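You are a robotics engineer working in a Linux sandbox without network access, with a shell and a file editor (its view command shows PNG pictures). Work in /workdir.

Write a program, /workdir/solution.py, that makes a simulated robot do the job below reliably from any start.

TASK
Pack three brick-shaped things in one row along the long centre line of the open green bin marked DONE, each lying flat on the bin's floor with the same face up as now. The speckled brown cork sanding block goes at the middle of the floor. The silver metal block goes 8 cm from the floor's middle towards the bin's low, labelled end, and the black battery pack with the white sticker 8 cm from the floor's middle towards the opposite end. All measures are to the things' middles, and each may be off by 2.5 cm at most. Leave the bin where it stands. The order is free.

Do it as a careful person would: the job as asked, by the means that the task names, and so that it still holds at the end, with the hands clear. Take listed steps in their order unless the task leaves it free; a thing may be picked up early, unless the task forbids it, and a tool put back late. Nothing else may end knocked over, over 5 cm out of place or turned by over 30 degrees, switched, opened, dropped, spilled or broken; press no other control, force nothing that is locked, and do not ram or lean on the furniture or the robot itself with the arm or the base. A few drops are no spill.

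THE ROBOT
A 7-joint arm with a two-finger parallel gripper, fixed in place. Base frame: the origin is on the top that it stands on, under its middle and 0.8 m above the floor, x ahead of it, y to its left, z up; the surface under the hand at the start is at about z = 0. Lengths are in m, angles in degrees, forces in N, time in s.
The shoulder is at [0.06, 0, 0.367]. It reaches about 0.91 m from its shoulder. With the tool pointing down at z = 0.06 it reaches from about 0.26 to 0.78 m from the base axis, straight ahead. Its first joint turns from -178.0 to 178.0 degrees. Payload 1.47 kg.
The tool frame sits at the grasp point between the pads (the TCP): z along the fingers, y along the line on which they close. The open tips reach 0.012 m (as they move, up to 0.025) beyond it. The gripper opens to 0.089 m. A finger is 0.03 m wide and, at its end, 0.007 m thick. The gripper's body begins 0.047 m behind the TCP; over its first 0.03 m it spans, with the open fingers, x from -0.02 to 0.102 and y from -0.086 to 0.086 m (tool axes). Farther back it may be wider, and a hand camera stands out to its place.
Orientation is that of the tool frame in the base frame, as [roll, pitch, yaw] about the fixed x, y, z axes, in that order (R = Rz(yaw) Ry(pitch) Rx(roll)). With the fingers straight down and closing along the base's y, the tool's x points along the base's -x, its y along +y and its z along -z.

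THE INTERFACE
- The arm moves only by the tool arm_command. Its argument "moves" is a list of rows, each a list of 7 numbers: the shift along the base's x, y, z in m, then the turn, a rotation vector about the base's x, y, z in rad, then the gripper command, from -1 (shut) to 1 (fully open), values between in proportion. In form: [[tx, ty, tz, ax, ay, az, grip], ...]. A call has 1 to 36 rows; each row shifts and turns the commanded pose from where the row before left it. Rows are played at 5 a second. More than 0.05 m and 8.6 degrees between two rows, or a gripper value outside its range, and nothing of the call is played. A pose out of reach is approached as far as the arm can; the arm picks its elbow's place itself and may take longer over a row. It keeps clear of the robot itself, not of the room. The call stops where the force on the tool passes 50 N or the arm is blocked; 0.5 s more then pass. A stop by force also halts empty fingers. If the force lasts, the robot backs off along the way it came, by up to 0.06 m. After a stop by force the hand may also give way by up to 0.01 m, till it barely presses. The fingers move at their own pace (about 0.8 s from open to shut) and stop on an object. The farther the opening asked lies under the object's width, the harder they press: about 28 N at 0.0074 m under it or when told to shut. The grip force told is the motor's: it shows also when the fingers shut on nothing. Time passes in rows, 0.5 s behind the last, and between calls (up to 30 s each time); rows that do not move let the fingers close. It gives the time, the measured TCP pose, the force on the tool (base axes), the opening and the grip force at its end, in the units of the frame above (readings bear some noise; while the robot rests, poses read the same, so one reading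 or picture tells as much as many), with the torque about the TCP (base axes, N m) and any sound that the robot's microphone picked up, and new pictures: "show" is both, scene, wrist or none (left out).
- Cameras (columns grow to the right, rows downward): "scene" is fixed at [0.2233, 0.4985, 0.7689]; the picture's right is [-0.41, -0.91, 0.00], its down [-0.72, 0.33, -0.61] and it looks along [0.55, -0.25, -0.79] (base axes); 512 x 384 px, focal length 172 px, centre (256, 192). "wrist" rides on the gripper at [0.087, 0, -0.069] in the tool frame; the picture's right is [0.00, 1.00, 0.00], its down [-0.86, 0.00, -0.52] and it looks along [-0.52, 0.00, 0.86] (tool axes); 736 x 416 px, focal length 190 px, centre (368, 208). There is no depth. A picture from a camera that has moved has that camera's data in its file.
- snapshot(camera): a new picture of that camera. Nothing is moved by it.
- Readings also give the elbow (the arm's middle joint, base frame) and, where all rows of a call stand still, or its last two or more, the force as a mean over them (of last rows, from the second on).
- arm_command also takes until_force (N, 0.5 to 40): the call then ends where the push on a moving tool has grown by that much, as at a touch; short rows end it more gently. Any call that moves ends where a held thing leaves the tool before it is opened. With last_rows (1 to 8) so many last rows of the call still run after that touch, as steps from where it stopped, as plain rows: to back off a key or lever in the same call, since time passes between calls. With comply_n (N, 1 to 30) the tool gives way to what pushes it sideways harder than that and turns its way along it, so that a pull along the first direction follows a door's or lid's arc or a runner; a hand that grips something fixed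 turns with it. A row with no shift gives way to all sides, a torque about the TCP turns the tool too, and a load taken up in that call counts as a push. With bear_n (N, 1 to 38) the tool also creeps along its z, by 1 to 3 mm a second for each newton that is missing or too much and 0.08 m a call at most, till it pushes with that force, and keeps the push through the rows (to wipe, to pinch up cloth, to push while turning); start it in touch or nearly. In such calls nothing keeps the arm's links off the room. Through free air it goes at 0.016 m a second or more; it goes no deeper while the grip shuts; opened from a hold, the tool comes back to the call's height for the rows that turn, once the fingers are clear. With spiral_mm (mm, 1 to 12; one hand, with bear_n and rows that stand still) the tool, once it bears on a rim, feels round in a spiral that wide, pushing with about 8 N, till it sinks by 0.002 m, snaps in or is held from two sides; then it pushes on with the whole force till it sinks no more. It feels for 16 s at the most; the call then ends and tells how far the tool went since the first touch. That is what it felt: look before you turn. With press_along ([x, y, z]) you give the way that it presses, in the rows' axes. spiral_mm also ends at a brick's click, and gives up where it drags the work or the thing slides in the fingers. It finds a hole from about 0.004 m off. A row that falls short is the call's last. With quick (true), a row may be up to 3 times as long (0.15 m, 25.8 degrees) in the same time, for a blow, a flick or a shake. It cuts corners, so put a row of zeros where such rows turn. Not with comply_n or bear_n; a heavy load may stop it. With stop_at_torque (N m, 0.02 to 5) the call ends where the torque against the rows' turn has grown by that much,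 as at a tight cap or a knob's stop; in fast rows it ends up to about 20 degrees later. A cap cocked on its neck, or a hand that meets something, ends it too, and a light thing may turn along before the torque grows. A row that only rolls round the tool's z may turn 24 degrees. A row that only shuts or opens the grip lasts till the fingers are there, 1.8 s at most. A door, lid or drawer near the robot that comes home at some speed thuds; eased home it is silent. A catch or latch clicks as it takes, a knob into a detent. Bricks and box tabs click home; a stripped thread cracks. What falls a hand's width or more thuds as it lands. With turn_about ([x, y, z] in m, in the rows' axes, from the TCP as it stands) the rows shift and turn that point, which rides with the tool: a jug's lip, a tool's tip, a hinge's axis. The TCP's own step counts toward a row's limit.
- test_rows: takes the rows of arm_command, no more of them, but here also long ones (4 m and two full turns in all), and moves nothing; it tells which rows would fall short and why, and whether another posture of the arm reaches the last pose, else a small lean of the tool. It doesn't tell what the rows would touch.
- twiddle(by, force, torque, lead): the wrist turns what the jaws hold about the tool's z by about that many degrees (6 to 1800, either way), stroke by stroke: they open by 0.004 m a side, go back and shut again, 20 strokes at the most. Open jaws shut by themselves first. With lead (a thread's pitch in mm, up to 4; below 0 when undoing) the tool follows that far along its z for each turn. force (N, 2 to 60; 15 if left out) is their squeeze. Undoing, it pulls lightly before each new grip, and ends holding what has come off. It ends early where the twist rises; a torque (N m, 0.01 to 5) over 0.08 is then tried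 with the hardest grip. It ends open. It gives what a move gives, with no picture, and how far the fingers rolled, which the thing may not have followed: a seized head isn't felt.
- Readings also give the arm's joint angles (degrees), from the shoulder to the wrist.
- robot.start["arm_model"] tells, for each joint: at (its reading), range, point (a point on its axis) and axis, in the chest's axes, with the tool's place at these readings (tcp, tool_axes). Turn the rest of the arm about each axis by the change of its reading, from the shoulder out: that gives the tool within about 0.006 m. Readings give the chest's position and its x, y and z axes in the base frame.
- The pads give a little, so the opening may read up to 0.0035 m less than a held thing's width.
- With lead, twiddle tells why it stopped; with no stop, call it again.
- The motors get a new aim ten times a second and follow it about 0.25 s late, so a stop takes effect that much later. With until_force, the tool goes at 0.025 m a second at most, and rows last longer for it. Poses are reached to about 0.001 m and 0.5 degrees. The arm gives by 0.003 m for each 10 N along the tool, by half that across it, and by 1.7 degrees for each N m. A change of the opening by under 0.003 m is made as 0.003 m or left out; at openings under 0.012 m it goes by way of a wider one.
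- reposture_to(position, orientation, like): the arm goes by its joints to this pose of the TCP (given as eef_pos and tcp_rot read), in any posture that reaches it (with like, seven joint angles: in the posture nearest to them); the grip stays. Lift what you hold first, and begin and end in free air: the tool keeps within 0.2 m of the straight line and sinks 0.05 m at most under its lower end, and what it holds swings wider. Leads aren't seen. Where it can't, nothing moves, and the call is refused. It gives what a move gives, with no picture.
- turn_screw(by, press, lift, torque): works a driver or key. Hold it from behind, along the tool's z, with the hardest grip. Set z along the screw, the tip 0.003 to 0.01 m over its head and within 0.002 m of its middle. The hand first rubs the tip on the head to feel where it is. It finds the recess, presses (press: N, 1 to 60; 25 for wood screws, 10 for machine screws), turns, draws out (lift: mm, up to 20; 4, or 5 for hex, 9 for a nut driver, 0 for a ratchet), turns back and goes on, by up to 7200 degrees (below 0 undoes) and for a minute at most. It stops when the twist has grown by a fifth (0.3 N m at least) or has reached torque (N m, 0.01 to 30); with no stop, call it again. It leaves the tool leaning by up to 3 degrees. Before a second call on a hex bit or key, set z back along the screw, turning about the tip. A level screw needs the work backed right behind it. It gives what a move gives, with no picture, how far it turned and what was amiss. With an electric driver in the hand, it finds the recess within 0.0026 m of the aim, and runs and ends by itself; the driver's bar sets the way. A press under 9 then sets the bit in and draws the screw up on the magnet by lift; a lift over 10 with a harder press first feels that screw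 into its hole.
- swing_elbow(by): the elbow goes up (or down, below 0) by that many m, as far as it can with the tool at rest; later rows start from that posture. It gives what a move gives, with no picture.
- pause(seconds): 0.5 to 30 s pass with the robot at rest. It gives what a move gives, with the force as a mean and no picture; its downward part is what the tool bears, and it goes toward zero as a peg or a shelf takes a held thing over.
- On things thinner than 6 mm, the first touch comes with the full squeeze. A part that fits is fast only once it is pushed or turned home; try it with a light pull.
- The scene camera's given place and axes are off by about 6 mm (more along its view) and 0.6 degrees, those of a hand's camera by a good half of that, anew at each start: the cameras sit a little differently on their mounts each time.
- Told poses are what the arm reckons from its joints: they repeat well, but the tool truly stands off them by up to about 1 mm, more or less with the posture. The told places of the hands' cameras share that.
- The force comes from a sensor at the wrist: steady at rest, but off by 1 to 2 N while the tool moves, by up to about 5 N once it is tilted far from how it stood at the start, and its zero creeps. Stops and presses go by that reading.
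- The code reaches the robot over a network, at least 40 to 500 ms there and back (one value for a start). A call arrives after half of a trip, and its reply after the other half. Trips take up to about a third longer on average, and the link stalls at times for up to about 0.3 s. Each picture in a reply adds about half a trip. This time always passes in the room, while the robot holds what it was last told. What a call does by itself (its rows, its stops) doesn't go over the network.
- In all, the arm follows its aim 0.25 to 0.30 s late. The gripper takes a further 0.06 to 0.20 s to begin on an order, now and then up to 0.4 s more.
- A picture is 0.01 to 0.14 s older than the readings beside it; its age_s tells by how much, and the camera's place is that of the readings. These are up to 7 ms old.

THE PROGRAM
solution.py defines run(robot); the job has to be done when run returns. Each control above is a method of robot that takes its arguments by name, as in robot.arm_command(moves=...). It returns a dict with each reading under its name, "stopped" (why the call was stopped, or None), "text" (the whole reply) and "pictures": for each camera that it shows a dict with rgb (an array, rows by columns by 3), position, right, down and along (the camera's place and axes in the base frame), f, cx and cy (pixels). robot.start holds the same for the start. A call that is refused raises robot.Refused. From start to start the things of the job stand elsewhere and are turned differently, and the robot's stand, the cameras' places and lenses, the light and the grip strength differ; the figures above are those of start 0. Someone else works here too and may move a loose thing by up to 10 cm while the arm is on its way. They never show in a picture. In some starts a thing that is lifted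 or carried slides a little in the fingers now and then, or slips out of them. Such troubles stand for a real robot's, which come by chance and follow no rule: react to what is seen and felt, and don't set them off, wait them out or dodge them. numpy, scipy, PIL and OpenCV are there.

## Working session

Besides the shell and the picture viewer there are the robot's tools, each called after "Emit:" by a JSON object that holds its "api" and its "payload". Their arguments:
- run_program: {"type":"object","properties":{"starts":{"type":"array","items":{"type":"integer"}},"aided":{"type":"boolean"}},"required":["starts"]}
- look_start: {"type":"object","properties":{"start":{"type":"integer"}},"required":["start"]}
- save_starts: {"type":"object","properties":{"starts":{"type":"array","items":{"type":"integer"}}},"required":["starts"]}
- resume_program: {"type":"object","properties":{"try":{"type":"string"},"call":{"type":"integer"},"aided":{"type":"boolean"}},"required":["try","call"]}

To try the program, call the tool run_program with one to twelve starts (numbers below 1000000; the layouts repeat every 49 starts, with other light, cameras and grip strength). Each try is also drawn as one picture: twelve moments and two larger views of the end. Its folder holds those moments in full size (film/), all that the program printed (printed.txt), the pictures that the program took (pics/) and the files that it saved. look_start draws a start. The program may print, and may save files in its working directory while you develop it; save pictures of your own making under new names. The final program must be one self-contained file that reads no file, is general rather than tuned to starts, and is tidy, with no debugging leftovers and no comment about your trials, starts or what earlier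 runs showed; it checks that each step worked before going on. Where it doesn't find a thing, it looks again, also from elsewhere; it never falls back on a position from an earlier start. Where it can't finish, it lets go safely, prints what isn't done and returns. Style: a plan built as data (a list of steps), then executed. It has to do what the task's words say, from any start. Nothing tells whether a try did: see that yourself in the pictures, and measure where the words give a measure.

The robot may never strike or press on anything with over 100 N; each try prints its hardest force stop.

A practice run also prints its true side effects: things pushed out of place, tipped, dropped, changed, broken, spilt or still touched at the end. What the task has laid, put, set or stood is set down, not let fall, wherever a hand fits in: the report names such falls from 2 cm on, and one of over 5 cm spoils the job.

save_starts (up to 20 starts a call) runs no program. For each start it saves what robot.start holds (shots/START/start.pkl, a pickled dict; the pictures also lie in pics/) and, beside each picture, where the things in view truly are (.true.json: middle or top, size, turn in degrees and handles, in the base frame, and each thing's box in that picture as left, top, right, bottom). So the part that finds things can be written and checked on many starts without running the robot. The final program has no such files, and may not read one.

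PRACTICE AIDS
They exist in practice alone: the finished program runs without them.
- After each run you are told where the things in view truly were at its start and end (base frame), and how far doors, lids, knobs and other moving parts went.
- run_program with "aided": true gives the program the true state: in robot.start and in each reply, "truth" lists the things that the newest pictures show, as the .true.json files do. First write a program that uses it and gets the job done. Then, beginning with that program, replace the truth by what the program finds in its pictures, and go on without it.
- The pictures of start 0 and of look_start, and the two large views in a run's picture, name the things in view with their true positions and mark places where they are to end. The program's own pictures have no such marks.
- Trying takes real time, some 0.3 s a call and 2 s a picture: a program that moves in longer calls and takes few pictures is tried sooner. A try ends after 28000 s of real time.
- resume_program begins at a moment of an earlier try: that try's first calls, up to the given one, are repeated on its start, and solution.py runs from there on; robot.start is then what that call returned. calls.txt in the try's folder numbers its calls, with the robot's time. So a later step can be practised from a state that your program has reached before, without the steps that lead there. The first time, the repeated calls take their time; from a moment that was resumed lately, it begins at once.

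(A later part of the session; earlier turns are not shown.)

```bash
cd /workdir; ls; cat src/a_head.py
```

```text
common.py
kin.py
m2.py
mont.py
pics
probe.py
runs
shots
solution.py
src
start0
summ.py
t.py
t2.py
tv.py
v
"""Packs the cork block, the silver block and the battery pack in a row in the green bin.

Things are found by fitting their known outlines to the camera pictures. Every handling is
planned as a list of steps against a model of the hand, the arm and the bench, and the steps
are then carried out and checked one by one. A thing that can't be gripped well where it lies
is first dragged or pushed to a better place.
"""
import itertools
from dataclasses import dataclass, field

import cv2
import numpy as np
from scipy.ndimage import maximum_filter
from scipy.spatial.transform import Rotation

# ---------------------------------------------------------------- geometry


def unit(vectors):
    return vectors / np.maximum(np.linalg.norm(vectors, axis=-1, keepdims=True), 1e-9)


def dot(a, b):
    return np.sum(a * b, axis=-1)


def wrap(degrees, period=360):
    return (degrees + period / 2) % period - period / 2


def grid(*axes):
    """All combinations of the given values, one to a row."""
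    return np.array(list(itertools.product(*axes)), float)


def frame(x=0, y=0, z=0, roll=0, pitch=0, yaw=0):
    """The 4x4 pose with this position and these angles; arrays give a stack of poses."""
    values = np.stack(np.broadcast_arrays(x, y, z, roll, pitch, yaw), -1).astype(float)
    shape = values.shape[:-1]
    turns = Rotation.from_euler("xyz", values[..., 3:].reshape(-1, 3), degrees=True)
    pose = np.zeros(shape + (4, 4))
    pose[..., :3, :3] = turns.as_matrix().reshape(shape + (3, 3))
    pose[..., :3, 3] = values[..., :3]
    pose[..., 3, 3] = 1
    return pose


def shifted(pose, offset):
    """The pose moved by an offset in base axes."""
    offset = np.asarray(offset, float)
    return frame(offset[..., 0], offset[..., 1], offset[..., 2]) @ pose


def turned(pose, vectors):
    return vectors @ np.swapaxes(pose[..., :3, :3], -1, -2)


def placed(pose, points):
    return turned(pose, points) + pose[..., None, :3, 3]


def place_of(pose):
    return pose[..., :3, 3]


def yaw_of(pose):
    return np.degrees(np.arctan2(pose[..., 1, 0], pose[..., 0, 0]))


inverse = np.linalg.inv
UP = np.array([0.0, 0.0, 1.0])
CORNERS = grid((-0.5, 0.5), (-0.5, 0.5), (-0.5, 0.5))


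@dataclass
class Box:
    pose: np.ndarray
    size: np.ndarray

    def distance(self, points):
        """Signed distance of the points from the box."""
        beyond = np.abs((points - place_of(self.pose)) @ self.pose[:3, :3]) - np.asarray(self.size) / 2
        outside = np.maximum(beyond, 0)
        deepest = np.maximum(np.maximum(beyond[..., 0], beyond[..., 1]), beyond[..., 2])
        return np.sqrt(np.einsum("...i,...i", outside, outside)) + np.minimum(deepest, 0)

    def ray_length(self, eye, rays):
        """How far each ray runs till it meets the box."""
        start = (eye - place_of(self.pose)) @ self.pose[:3, :3]
        along = rays @ self.pose[:3, :3] + 1e-9
        reach = np.sign(along) * np.asarray(self.size) / 2
        enter, leave = ((-reach - start) / along).max(-1), ((reach - start) / along).min(-1)
        return np.where((enter < leave) & (enter > 0), enter, np.inf)


# ---------------------------------------------------------------- the robot's own shape

SHOULDER = np.array([0.06, 0.0, 0.367])
UPPER_ARM, FOREARM = np.hypot(0.0525, 0.293), np.hypot(0.0775, 0.3425)
UPPER_ARM_BEND, FOREARM_BEND = np.arctan2(0.0525, 0.293), np.arctan2(0.0775, 0.3425)
WRIST_LENGTH, WRIST_OFFSET = 0.247, 0.076
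FULL_OPENING = 0.089
FINGER_WIDTH, FINGER_THICKNESS = 0.03, 0.007
HAND_CAMERA = np.array([0.087, 0.0, -0.069])
CAMERA_SLANT = 31.0
PLATE = Box(frame(0, 0.045, 0.085), (0.28, 0.35, 0.03))
STAND_COLUMNS = (  # x, y, radius, top: pedestal, the arm's foot, pole, the pole's foot
    (0.0, 0.0, 0.15, 0.07), (0.06, 0.0, 0.066, 0.42), (-0.11, 0.17, 0.03, 1.5), (-0.11, 0.17, 0.045, 0.13))


def tip_reach(opening):
    """How far the finger tips stand beyond the TCP at this opening."""
    return np.sqrt(0.055 ** 2 - (opening / 2 - 0.009) ** 2) - 0.030


def hand_spheres(opening):
    """Spheres that cover the hand, as rows of x, y, z and radius in tool axes; fingers first."""
    half, tip = opening / 2, tip_reach(opening)
    crank = np.arctan2(tip + 0.030, half - 0.009) - np.radians(25)
    knuckle = [(0, 0.035 + arm * np.cos(crank), -0.091 + arm * np.sin(crank), 0.009) for arm in (0.047, 0.03)]
    finger = [(x, half + out, tip - back, radius) for out, back, radius, xs in (
        (0.0035, 0.003, 0.004, np.linspace(-0.012, 0.012, 5)), (0.0035, 0.010, 0.004, np.linspace(-0.012, 0.012, 5)),
        (0.0065, 0.020, 0.007, (-0.009, 0, 0.009)), (0.0065, 0.031, 0.007, (-0.009, 0, 0.009)),
        (0.010, 0.043, 0.009, (-0.008, 0.008)), (0.017, 0.053, 0.010, (-0.007, 0.007)),
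        (0.025, 0.062, 0.010, (-0.006, 0.006))) for x in xs]
    body = [(0, y, -0.071, 0.026) for y in (-0.028, 0, 0.028)] + [
        (0, -0.022, -0.10, 0.033), (0, 0.022, -0.10, 0.033), (0, -0.011, -0.135, 0.04), (0, 0.011, -0.135, 0.04),
        (0, 0, -0.17, 0.045), (0, 0, -0.21, 0.045), (0, 0, -0.25, 0.045), (-0.044, 0, -0.099, 0.025),
        (0.093, 0, -0.083, 0.019), (0.07, 0, -0.10, 0.011), (0.05, 0, -0.112, 0.011)]
    side = np.array(finger + knuckle)
    return np.vstack([np.stack([side, side * [1, -1, 1, 1]], 1).reshape(-1, 4), body])


FINGER_SPHERES, TIP_SPHERES = 48, 32
```

```bash
cd /workdir; cat src/b_vision.py
```

```text
# ---------------------------------------------------------------- what is looked for


@dataclass
class Outline:
    """Points on a body's edges, where `inside` colour meets `outside` colour when the edge is a contour."""
    edges: np.ndarray  # per edge: start, end, the two face normals, the outward direction
    inside: str
    outside: str
    weight: float = 1.0

    def __post_init__(self):
        start, end, *normals = np.swapaxes(np.array(self.edges, float), 0, 1)
        lengths = np.linalg.norm(end - start, axis=1)
        counts = np.maximum(2, np.round(70 * lengths / lengths.sum())).astype(int)
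        edge = np.repeat(np.arange(len(counts)), counts)
        share = np.concatenate([(np.arange(n) + 0.8) / (n + 0.6) for n in counts])
        self.points = start[edge] + share[:, None] * (end - start)[edge]
        self.spans = ((end - start) / counts[:, None])[edge]
        self.first, self.second, self.outward = (n[edge] for n in normals)


def box_edges(size, middle=(0, 0, 0)):
    edges = []
    for a, b in itertools.combinations(CORNERS, 2):
        if np.sum(a != b) == 1:
            first, second = np.diag(a + b)[a == b]
            edges.append((a * size + middle, b * size + middle, first, second, first + second))
    return edges


def decal_edges(middle, across, along, normal):
    corners = [np.array(middle) + i * np.array(across) / 2 + j * np.array(along) / 2
               for i, j in ((-1, -1), (1, -1), (1, 1), (-1, 1))]
    return [(a, b, normal, (0, 0, 0), (a + b) / 2 - middle) for a, b in zip(corners, np.roll(corners, -1, 0))]


BIN_LENGTH, BIN_WIDTH, BIN_HEIGHT, BIN_LOW_END, BIN_CUT = 0.26, 0.20, 0.09, 0.05, 0.045
BIN_WALL, BIN_LIP, BIN_FLOOR = 0.004, 0.003, 0.004


def bin_edges():
    """The bin's edges; its frame lies under the floor's middle, with x towards the high end."""
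    x, y, lip = BIN_LENGTH / 2, BIN_WIDTH / 2, BIN_LIP
    ahead, slope = np.array([1.0, 0, 0]), np.array([-1.0, 0, 1])
    edges = [((x + lip, -y, BIN_HEIGHT), (x + lip, y, BIN_HEIGHT), UP, ahead),
             ((-x, -y, BIN_LOW_END), (-x, y, BIN_LOW_END), UP, -ahead),
             ((x, -y, 0), (x, y, 0), -UP, ahead), ((-x, -y, 0), (-x, y, 0), -UP, -ahead)]
    for sign in (-1, 1):
        side = np.array([0.0, sign, 0])
        edges += [((BIN_CUT - x, sign * (y + lip), BIN_HEIGHT), (x, sign * (y + lip), BIN_HEIGHT), UP, side),
                  ((BIN_CUT - x, sign * y, BIN_HEIGHT), (-x, sign * y, BIN_LOW_END), slope, side),
                  ((-x, sign * y, 0), (x, sign * y, 0), -UP, side),
                  ((x, sign * y, 0), (x, sign * y, BIN_HEIGHT), ahead, side),
                  ((-x, sign * y, 0), (-x, sign * y, BIN_LOW_END), -ahead, side)]
    return [(*edge, edge[2] + edge[3]) for edge in edges]


def bin_walls(pose):
    x, y, thick = BIN_LENGTH / 2, BIN_WIDTH / 2, BIN_WALL + BIN_LIP
    inset = (BIN_WALL - BIN_LIP) / 2
    walls = [Box(frame(x - inset, 0, BIN_HEIGHT / 2), (thick, BIN_WIDTH, BIN_HEIGHT)),
             Box(frame(BIN_WALL / 2 - x, 0, BIN_LOW_END / 2), (BIN_WALL, BIN_WIDTH, BIN_LOW_END))]
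    for side in (inset - y, y - inset):
        walls += [Box(frame(BIN_CUT / 2, side, BIN_HEIGHT / 2), (BIN_LENGTH - BIN_CUT, thick, BIN_HEIGHT)),
                  Box(frame(BIN_CUT - x, side, 0.045, pitch=45), (0.066, thick, 0.066))]
    return [Box(pose @ wall.pose, wall.size) for wall in walls]


def finger_outline(opening):
    size = (FINGER_WIDTH, FINGER_THICKNESS, 0.014)
    tip = tip_reach(opening)
    edges = [edge for side in (-1, 1)
             for edge in box_edges(size, (0, side * (opening + FINGER_THICKNESS) / 2, tip - size[2] / 2))
             if max(edge[0][2], edge[1][2]) > tip - 0.001]
    return Outline(edges, "black", "not black")


@dataclass(eq=False)
class Thing:
    name: str
    size: np.ndarray  # long side, short side, height
    outlines: list
    fill: np.ndarray  # points that show the colour inside its first outline
    slot: float = None  # its goal along the bin's centre line, towards the high end
    pose: np.ndarray = None
    doubt: float = np.inf  # how far off the pose may be
    set_down: bool = False

    @property
    def is_bin(self):
        return self.slot is None

    def boxes(self):
        if self.pose is None:
            return []
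        return bin_walls(self.pose) if self.is_bin else [Box(self.pose, self.size)]


def make_things():
    def brick(name, size, slot, inside, outside, *marks):
        fill = grid((-0.37, 0.37) if marks else np.linspace(-0.37, 0.37, 5), (-0.3, 0, 0.3), (0.5,)) * size
        return Thing(name, np.array(size), [Outline(box_edges(size), inside, outside), *marks], fill, slot)

    sticker = Outline(decal_edges((0, 0, 0.0225), (0.036, 0, 0), (0, 0.038, 0), UP), "white", "black")
    return [brick("cork sanding block", (0.11, 0.062, 0.03), 0.0, "cork", "not cork"),
            brick("silver block", (0.07, 0.045, 0.022), -0.08, "grey", "green"),
            brick("battery pack", (0.075, 0.05, 0.045), 0.08, "black", "not black", sticker)]


def make_bin():
    label = decal_edges((-BIN_LENGTH / 2, 0, 0.022), (0, 0.155, 0), (0, 0, 0.035), (-1, 0, 0))
    outlines = [Outline(bin_edges(), "bin", "not bin"), Outline(label, "grey", "green", 0.3)]
    fill = grid(np.linspace(-0.1, 0.11, 6), np.linspace(-0.085, 0.085, 5), (0.045,))
    return Thing("bin", np.array([BIN_LENGTH, BIN_WIDTH, BIN_HEIGHT]), outlines, fill)


# ---------------------------------------------------------------- pictures


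def above(values, level, softness):
    return 0.5 + 0.5 * np.tanh((values - level) / softness)


def colour_maps(rgb):
    """For each kind of surface, how much each pixel looks like it (0 to 1)."""
    smooth = cv2.GaussianBlur(rgb.astype(np.float32), (0, 0), 0.6) + 8
    light = smooth[..., 1]
    red, blue = np.log(smooth[..., 0] / light), np.log(smooth[..., 2] / light)
    green = above(-red, 0.3, 0.08) * above(-blue, 0.04, 0.06)
    matlike = (red < -0.45) & (blue < -0.12) & (blue > -0.42) & (light > 55)
    known = matlike.mean() > 0.02
    mat_blue = np.median(blue[matlike]) if known else -0.27
    light = light / (np.percentile(light[matlike], 60) if known else 115.0)
    bin_green = green * above(-blue, 0.14 - mat_blue, 0.05)
    plain = above(-np.hypot(red, blue), -0.3, 0.08)
    maps = {"green": green, "bin": bin_green, "mat": green - bin_green, "plain": plain,
            "cork": above(red, 0.02, 0.08) * above(-blue, 0.17, 0.06) * above(blue + 1.5 * red, -0.55, 0.1),
            "grey": plain * above(light, 0.62, 0.08), "white": plain * above(light, 1.0, 0.2),
            "black": above(-light, -0.72, 0.12) * above(red, -0.42, 0.1)}
    maps.update({"not " + name: 1 - maps[name] for name in ("bin", "cork", "black")})
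    return {name: values.astype(np.float32) for name, values in maps.items()}


class View:
    """One picture with its camera; `hand` is the tool's pose and opening if the camera rides on it."""

    def __init__(self, picture, hand=None):
        self.told_eye = self.eye = np.array(picture["position"], float)
        self.axes = np.array([picture[name] for name in ("right", "down", "along")], float)
        self.focal, self.centre = picture["f"], np.array([picture["cx"], picture["cy"]]) - 0.5
        self.maps, self.blurs, self.hand = colour_maps(picture["rgb"]), {}, hand
        self.height, self.width = picture["rgb"].shape[:2]
        pixels = np.stack(np.meshgrid(np.arange(0.5, self.width, 2), np.arange(0.5, self.height, 2)), -1)
        self.rays = unit((pixels - self.centre) / self.focal @ self.axes[:2] + self.axes[2])
        self.correct(np.zeros(3), 0.005)

    def correct(self, mount_error, doubt=0.0015):
        """Moves a hand camera to where it truly sits, and notes which pixels the hand covers."""
        self.open = np.ones(self.rays.shape[:2], bool)
        if self.hand is None:
            return
        tool, opening = self.hand
        self.eye = self.told_eye + tool[:3, :3] @ mount_error
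        spheres = hand_spheres(opening)[:FINGER_SPHERES]
        towards = placed(tool, spheres[:, :3]) - self.eye
        self.open = (self.rays @ towards.T < np.sqrt(dot(towards, towards) - (spheres[:, 3] + doubt) ** 2)).all(-1)
        body_edge = self.project(placed(tool, np.array([[0.025, 0, -0.047 + doubt]])))[0, 1]
        self.open[int(body_edge / 2):] = False

    def project(self, points):
        seen = (points - self.eye) @ self.axes.T
        pixels = seen[..., :2] / np.maximum(seen[..., 2:], 1e-3) * self.focal + self.centre
        return np.where(seen[..., 2:] > 0.01, np.clip(pixels, -1e4, 1e4), -1e4)

    def colour(self, name, blur=0.0):
        level = int(np.round(2 * np.log2(max(blur, 0.5))))
        if (name, level) not in self.blurs:
            self.blurs[name, level] = cv2.GaussianBlur(self.maps[name], (0, 0), 2 ** (level / 2))
        return self.blurs[name, level]

    def unhidden(self, boxes, nearer_than=np.inf):
        """The pixels that show neither the hand nor one of the boxes."""
        clear = self.open.copy()
        for box in boxes:
            corners = self.project(placed(box.pose, CORNERS * box.size)) / 2
            behind = corners.min() == -5e3
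            (left, top), (right, bottom) = np.maximum([corners.min(0), corners.max(0) + 2 + behind * 1e4], 0).astype(int)
            window = np.s_[top:bottom, left:right]
            clear[window] &= box.ray_length(self.eye, self.rays[window]) >= nearer_than
        return cv2.resize(clear.astype(np.float32), (self.width, self.height))

    def read(self, image, points):
        return read(image, self.project(points))


def read(image, pixels):
    """The image's values at these pixels; 0 beyond its border."""
    flat = pixels.reshape(-1, pixels.shape[-2], 2).astype(np.float32)
    return cv2.remap(image, flat, None, cv2.INTER_LINEAR).reshape(pixels.shape[:-1])


def match(view, mask, outline, poses, scale):
    """For each pose: the share of the contour that the picture confirms, and the share in sight."""
    points = placed(poses, outline.points)
    to_eye = view.eye - points
    contour = (dot(turned(poses, outline.first), to_eye) > 0) != (dot(turned(poses, outline.second), to_eye) > 0)
    pixels = view.project(points)
    span = (view.project(points + 0.01 * turned(poses, outline.spans)) - pixels) * 100
    normal = unit(span[..., ::-1] * [1, -1])
    normal *= np.sign(dot(normal, view.project(points + 1e-3 * turned(poses, outline.outward)) - pixels))[..., None]
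    reach = np.clip(scale * view.focal / np.linalg.norm(to_eye, axis=-1).mean(), 1.3, 24)
    inner, outer = pixels - reach * normal, pixels + reach * normal
    lengths = contour * np.minimum(np.linalg.norm(span, axis=-1), 12 * view.focal * np.linalg.norm(outline.spans[0]))
    in_sight = lengths * read(mask, inner) * read(mask, outer)
    contrast = read(view.colour(outline.inside, 0.6 * reach), inner) * read(view.colour(outline.outside, 0.6 * reach), outer)
    total = lengths.sum(-1) + 1e-6
    return (in_sight * contrast).sum(-1) / total, in_sight.sum(-1) / total


@dataclass
class Fit:
    pose: np.ndarray
    support: float  # how well the pictures bear it out, 0 to 1
    in_sight: float  # share of its contour that isn't hidden
    doubt: float


class Fitter:
    """Fits a thing's outlines to a set of views, in which the boxes may hide part of it."""

    def __init__(self, thing, views, near, boxes):
        self.thing, self.views = thing, views
        ranges = [np.linalg.norm(view.eye - near) for view in views]
        self.masks = [view.unhidden(boxes, np.inf if thing.is_bin else far) for view, far in zip(views, ranges)]
        doubts = np.array([0.001 + 0.01 * far if view.hand else 0.01 + 0.01 * far for view, far in zip(views, ranges)])
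        self.weights, self.doubt = 1 / doubts / np.sum(1 / doubts), doubts.min()

    def contours(self, poses, scale):
        """Per outline and pose, the shares confirmed and in sight."""
        return sum(weight * np.array([match(view, mask, outline, poses, scale) for outline in self.thing.outlines])
                   for view, mask, weight in zip(self.views, self.masks, self.weights))

    def filled(self, poses):
        points, shown, in_sight = placed(poses, self.thing.fill), 0.01, 0.02
        for view, mask, weight in zip(self.views, self.masks, self.weights):
            seen = weight * view.read(mask, points)
            shown += np.mean(seen * view.read(view.maps[self.thing.outlines[0].inside], points), -1)
            in_sight += np.mean(seen, -1)
        return shown / in_sight

    def best_of(self, poses, scale):
        confirmed, in_sight = np.tensordot([outline.weight for outline in self.thing.outlines],
                                           self.contours(poses, scale), 1)
        return poses[np.argmax(confirmed - 0.2 * in_sight + (scale > 0.004) * 0.5 * self.filled(poses))]

    def judge(self, pose):
        confirmed, in_sight = self.contours(pose[None], max(0.003, 0.4 * self.doubt))[..., 0].T
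        weights = np.array([outline.weight for outline in self.thing.outlines])
        support = weights @ confirmed / (weights @ in_sight + 0.04) * min(1, self.filled(pose[None])[0] / 0.8)
        return Fit(pose, support, in_sight[0], self.doubt / max(in_sight[0], 0.1) ** 2)

    def refine(self, pose, scale, freedoms=("x", "y", "yaw")):
        """Climbs to the best pose nearby, from coarse to fine, moving it in its own axes."""
        units = [1 if name in "xyz" else np.degrees(2 / self.thing.size[0]) for name in freedoms]
        steps = grid(*[(0, -1, 1)] * len(freedoms)) * units
        while scale > 0.001:
            for size in (0.5, 0.2):
                nudges = frame(**dict(zip(freedoms, steps.T * scale * size)))
                for _ in range(6):
                    last, pose = pose, self.best_of(pose @ nudges, scale)
                    if np.array_equal(last, pose):
                        break
            scale /= 2
        return self.judge(pose)


def mount_error(views):
    """Where the hand camera sits, against its told place, as the fingers in its pictures show."""
    outlines = [finger_outline(view.hand[1]) for view in views]
    whole, offset = np.ones_like(views[0].maps["mat"]), np.zeros(3)
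    for scale, step, count in ((0.003, 0.002, 4), (0.0015, 0.0007, 3), (0.0008, 0.00025, 3)):
        offsets = offset + step * grid(*[range(-count, count + 1)] * 3)
        scores = sum(match(view, whole, outline, view.hand[0] @ frame(*offsets.T), scale)[0]
                     for view, outline in zip(views, outlines))
        offset = offsets[np.argmax(scores)]
    return -offset, scores.max() / len(views)


# ---------------------------------------------------------------- the bench from above

CELL = 0.005
CHART_CORNER = np.array([-0.8, -1.2])
CHART = np.stack(np.meshgrid(np.arange(-0.8, 1.3, CELL), np.arange(-1.2, 1.2, CELL)), -1)


def chart_points(height):
    return np.concatenate([CHART, np.full(CHART.shape[:2] + (1,), height)], -1)


def chart_value(chart, points):
    cells = np.clip(np.round((points[..., :2] - CHART_CORNER) / CELL).astype(int), 0, np.array(chart.shape[::-1]) - 1)
    return chart[cells[..., 1], cells[..., 0]]


def spread(chart, metres):
    return cv2.GaussianBlur(chart, (0, 0), metres / CELL)


def likely_places(thing, view, allowed, count=4):
    """The places on the chart where the view shows a patch of the thing's colours and size."""
    points = chart_points(thing.size[2] / (2 if thing.is_bin else 1))
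    mask = view.unhidden([])
    body, mark = (view.read(view.maps[outline.inside] * mask, points) for outline in (thing.outlines[0], thing.outlines[-1]))
    if thing.is_bin or len(thing.outlines) == 1:
        response = spread(body, thing.size[1] / 4) - spread(body, thing.size[0] * 0.6)
    else:
        response = 4 * (spread(mark, 0.012) - spread(mark, 0.045)) * spread(body, 0.022)
    peaks = (response == maximum_filter(response, int(thing.size[1] / CELL))) & (response > 0.12) & allowed
    return CHART[peaks][np.argsort(-response[peaks])[:count]]


def fit_near(thing, views, spot, boxes):
    """Fits a thing that lies flat at about this spot, however it is turned; the best fit comes first."""
    fitter = Fitter(thing, views, spot, boxes)
    scale = thing.size[1] / 8
    offsets = np.arange(-3, 4) * scale
    x, y, yaw = grid(spot[0] + offsets, spot[1] + offsets, np.arange(0, 180, 15)).T
    fits = [fitter.refine(fitter.best_of(frame(x, y, spot[2], yaw=yaw), scale), scale)]
    if thing.is_bin:
        fits += [fitter.refine(fits[0].pose @ frame(yaw=turn), scale) for turn in (90, 180, 270)]
    return sorted(fits, key=lambda fit: -fit.support)
```

```bash
cd /workdir; cat common.py kin.py tv.py m2.py; cat solution.py | head -80; ls runs runs/007_start8 runs/007_start8/pics; cat shots/0/*.true.json 2>/dev/null | head -5; ls shots/0 shots/0/pics
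```

```text
import pickle,json,numpy as np,cv2
def load(s): return pickle.load(open(f'shots/{s}/start.pkl','rb'))
def truth(s):
    T={}
    for c in('scene','wrist'):
        for th in json.load(open(f'shots/{s}/pics/000_{c}.true.json'))['things']: T[th['name']]=th
    return T
def proj(c,P):
    d=np.asarray(P,float)-np.asarray(c['position'])
    z=d@np.asarray(c['along'])
    return np.stack([c['cx']+c['f']*(d@np.asarray(c['right']))/z,c['cy']+c['f']*(d@np.asarray(c['down']))/z],-1),z
def ortho(c,z,x0,x1,y0,y1,res):
    xs=np.arange(x1,x0,-res);ys=np.arange(y1,y0,-res)
    X,Y=np.meshgrid(xs,ys,indexing='ij')
    uv,d=proj(c,np.stack([X,Y,X*0+z],-1)); uv[d<=0]=-10
    return cv2.remap(c['rgb'],uv[...,0].astype('f4')-.5,uv[...,1].astype('f4')-.5,cv2.INTER_LINEAR)
def pic(path):
    c=json.load(open(path+'.json'));c={k:np.array(v) if isinstance(v,list) else v for k,v in c.items()}
    c['rgb']=cv2.imread(path+'.png')[:,:,::-1].copy();return c
def back(c,u,v,z):
    r=c['along']+c['right']*(u-c['cx'])/c['f']+c['down']*(v-c['cy'])/c['f']
    return c['position']+r*(z-c['position'][2])/r[2]
def draw(im,c,segs,k=1,col=(255,0,255)):
    for a,b in segs:
        P=np.linspace(a,b,30);uv,z=proj(c,P)
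        for i in range(29):
            if z[i]>.01 and z[i+1]>.01: cv2.line(im,tuple((uv[i]*k*16).astype(int)),tuple((uv[i+1]*k*16).astype(int)),col,1,cv2.LINE_AA,4)
def Rz(a): c,s=np.cos(a),np.sin(a);return np.array([[c,-s,0],[s,c,0],[0,0,1]])
def boxsegs(c,size,yaw):
    V=np.array([[x,y,z] for x in(-.5,.5) for y in(-.5,.5) for z in(-.5,.5)])*size@Rz(np.radians(yaw)).T+c
    return [(V[i],V[j]) for i in range(8) for j in range(i) if bin(i^j).count('1')==1]
import numpy as np
from scipy.spatial.transform import Rotation as Ro
SH=np.array([0.06,0,0.367])
def ry(a): c,s=np.cos(a),np.sin(a);return np.array([[c,0,s],[0,1,0],[-s,0,c]])
def rz(a): c,s=np.cos(a),np.sin(a);return np.array([[c,-s,0],[s,c,0],[0,0,1]])
def fk(q):
    q=np.radians(q)
    R3=rz(q[0])@ry(q[1])@rz(q[2]);e=SH+R3@[.0525,0,.293]
    R4=R3@ry(q[3]);w=e+R4@[-.0775,0,.3425]
    R6=R4@rz(q[4])@ry(q[5]);t=w+R6@[-.076,0,.247]
    return t,R6@rz(q[6]+np.pi),e,w
def ik(p,R):
    z=R[:,2];a=p-SH-.247*z
    az=np.arctan2(a[1],a[0])
    from scipy.optimize import least_squares
    def f(x):
        q=[x[0],x[1],0,x[2],x[3],x[4],x[5]];t,Rt,_,_=fk(q)
        return np.r_[(t-p)*3,Ro.from_matrix(Rt@R.T).as_rotvec()]
    q7=(np.degrees(az-np.arctan2(R[1,0],R[0,0]))+180)%360-180
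    r=least_squares(f,[np.degrees(az),20,110,0,50,q7]);x=r.x
    return [x[0],x[1],0,x[2],x[3],x[4],x[5]],r.cost
def tool(az,tilt=0,spin=0):
    return rz(np.radians(az))@ry(np.radians(180-tilt))@rz(np.radians(180+spin))
def rpy(R): return [float(v) for v in Ro.from_matrix(R).as_euler('xyz',degrees=True)]
import sys,time
from common import load,truth
exec(open('src/a_head.py').read()+open('src/b_vision.py').read())
names={'cork sanding block':('sanding block',0),'silver block':('hinge block',0),'battery pack':('battery pack',90),'bin':('parts bin',90)}
allowed=np.hypot(CHART[...,0]-.06,CHART[...,1])<1.0
for s in range(int(sys.argv[1]),int(sys.argv[2])):
    d=load(s);T=truth(s);t0=time.time()
    w=View(d['pictures']['wrist'],(frame(*d['eef_pos'],*d['tcp_rot']),d['gripper_width']))
    m,q=mount_error([w])
    v=View(d['pictures']['scene']);o='%2d'%s
    for th in [make_bin()]+make_things():
        fs=[fit_near(th,[v],np.r_[p,0 if th.is_bin else th.size[2]/2],[] if th.is_bin else [PLATE]) for p in likely_places(th,v,allowed,4)]
        fs.sort(key=lambda f:-f[0].support)
        n,dy=names[th.name]
        if not fs or n not in T: o+=' | --';continue
        f=fs[0][0];e=np.linalg.norm(place_of(f.pose)[:2]-T[n]['centre'][:2])
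        o+=' | %3.0f %4.0f s%.2f/%.2f'%(e*1000,wrap(yaw_of(f.pose)-T[n]['yaw']-dy,360 if n=='parts bin' else 180),f.support,fs[0][1].support if n=='parts bin' else max([g[0].support for g in fs if np.linalg.norm(place_of(g[0].pose)-place_of(f.pose))>.03]+[0]))
    print(o,'%.1fs'%(time.time()-t0))
import sys,cv2,numpy as np
n=int(sys.argv[2]); ims=[cv2.imread(f) for f in sys.argv[3:]]
H=max(i.shape[0] for i in ims);W=max(i.shape[1] for i in ims)
out=[]
for f,i in zip(sys.argv[3:],ims):
    c=np.zeros((H,W,3),'u1');c[:i.shape[0],:i.shape[1]]=i;cv2.putText(c,f.split('/')[-1][:-4],(5,20),0,0.6,(0,255,255),2);out.append(c)
while len(out)%n: out.append(out[0]*0)
cv2.imwrite(sys.argv[1],np.vstack([np.hstack(out[i:i+n]) for i in range(0,len(out),n)]))
import numpy as np
from scipy.spatial.transform import Rotation as Ro
SH=np.array([0.06,0,0.367])
def ry(a): c,s=np.cos(a),np.sin(a);return np.array([[c,0,s],[0,1,0],[-s,0,c]])
def rz(a): c,s=np.cos(a),np.sin(a);return np.array([[c,-s,0],[s,c,0],[0,0,1]])
def fk(q):
    q=np.radians(q)
    R3=rz(q[0])@ry(q[1])@rz(q[2]);e=SH+R3@[.0525,0,.293]
    R4=R3@ry(q[3]);w=e+R4@[-.0775,0,.3425]
    R6=R4@rz(q[4])@ry(q[5]);t=w+R6@[-.076,0,.247]
    return t,R6@rz(q[6]+np.pi),e,w
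def ik(p,R):
    z=R[:,2];a=p-SH-.247*z
    az=np.arctan2(a[1],a[0])
    from scipy.optimize import least_squares
    def f(x):
        q=[x[0],x[1],0,x[2],x[3],x[4],x[5]];t,Rt,_,_=fk(q)
        return np.r_[(t-p)*3,Ro.from_matrix(Rt@R.T).as_rotvec()]
    q7=(np.degrees(az-np.arctan2(R[1,0],R[0,0]))+180)%360-180
    r=least_squares(f,[np.degrees(az),20,110,0,50,q7]);x=r.x
    return [x[0],x[1],0,x[2],x[3],x[4],x[5]],r.cost
def tool(az,tilt=0,spin=0):
    return rz(np.radians(az))@ry(np.radians(180-tilt))@rz(np.radians(180+spin))
def rpy(R): return [float(v) for v in Ro.from_matrix(R).as_euler('xyz',degrees=True)]
class Pr:
    def __init__(s,robot): s.robot=robot;s.r=robot.start
    def pr(s,t,r):
        s.r=r;print(t,r['time_s'],r['eef_pos'],r['tcp_rot'],'F',r['force'],'w',r['gripper_width'],r['finger_force'],(r['stopped'] or '')[:60])
    def rp(s,p,R):
        q,c=ik(np.array(p,float),R)
        try: s.pr(' rp',s.robot.reposture_to(position=[float(v) for v in p],orientation=rpy(R),like=[float(v) for v in q]))
        except s.robot.Refused as e: print('refused',p,np.round(q,1),c,e)
    def rows(s,p,R,g=1,n=None):
        r=s.r;p0=np.array(r['eef_pos']);R0=Ro.from_euler('xyz',r['tcp_rot'],degrees=True).as_matrix()
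        d=np.array(p)-p0;w=Ro.from_matrix(R@R0.T).as_rotvec()
        n=n or int(max(np.linalg.norm(d)/.04,np.linalg.norm(w)/.13)+1)
        return [[*map(float,d/n),*map(float,w/n),g]]*n
    def lin(s,p,R,g=1,n=None,**k):
        s.pr(' lin',s.robot.arm_command(moves=s.rows(p,R,g,n),**k));return s.r
    def rel(s,d,g,n=1,**k):
        s.pr(' rel',s.robot.arm_command(moves=[[*[float(v)/n for v in d],0,0,0,g]]*n,**k));return s.r
    def see(s,name='sanding block'):
        r=s.robot.snapshot(camera='wrist');print('   ==',[(t['centre'],t['yaw'],t['tilt']) for t in r['truth'] if t['name']==name])
import re,json
def run(robot):
    p=Pr(robot)
    c=robot.start['pictures']['scene']
    p.rp([.3,.35,.3],tool(50))
    for sp,gs in((90,(1,.68,.4,0,-1)),(0,(1,))):
        z=c['down']*.6+np.array([0,0,-.4]);z/=np.linalg.norm(z)
        y=c['right'];R=np.stack([np.cross(y,z),y,z],1)
        if sp==0: R=R@rz(np.pi/2)
        P=c['position']+c['along']*.27+z*.07
        p.rp(P,R)
        for g in gs: p.rel([0,0,0],g,3,show='both')
    out=[]
    for az,u in((0,[1,0,0]),(-90,[0,-1,0]),(90,[0,1,0])):
        u=np.array(u,float)
        p.rp(np.array([.06,0,.22])+.4*u,tool(az))
        for tilt in(0,-15,-30,-45,-60):
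            for spin in(0,90,150):
                for g in((1,-1) if spin==90 else (1,)):
                    z=.04 if tilt>-35 or spin else .08
                    R=tool(az,tilt,spin);a=np.array([.06,0,z])+.36*u
                    m=p.rows(a,R,g,1)+[[*map(float,-.3*u),0,0,0,g]]
                    t=robot.test_rows(moves=m)['text']
                    k=re.search(r'row (\d): (.*?); short by ([\d.]+) m and ([\d.]+)',t)
                    print(az,tilt,spin,g,z,k.group(1),k.group(2)[:40],'R=%.3f'%(.06+float(k.group(3))),k.group(4))
runs:
004_start0
005_start20
006_start20
007_start8

runs/007_start8:
calls.txt
film
film.png
pics
printed.txt
solution.py

runs/007_start8/pics:
000_scene.json
000_scene.png
000_wrist.json
000_wrist.png
004_scene.json
004_scene.png
004_wrist.json
004_wrist.png
005_scene.json
005_scene.png
005_wrist.json
005_wrist.png
006_scene.json
006_scene.png
006_wrist.json
006_wrist.png
007_scene.json
007_scene.png
007_wrist.json
007_wrist.png
008_scene.json
008_scene.png
008_wrist.json
008_wrist.png
011_scene.json
011_scene.png
011_wrist.json
011_wrist.png
shots/0:
pics
start.pkl

shots/0/pics:
000_scene.json
000_scene.png
000_scene.true.json
000_wrist.json
000_wrist.png
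000_wrist.true.json
```

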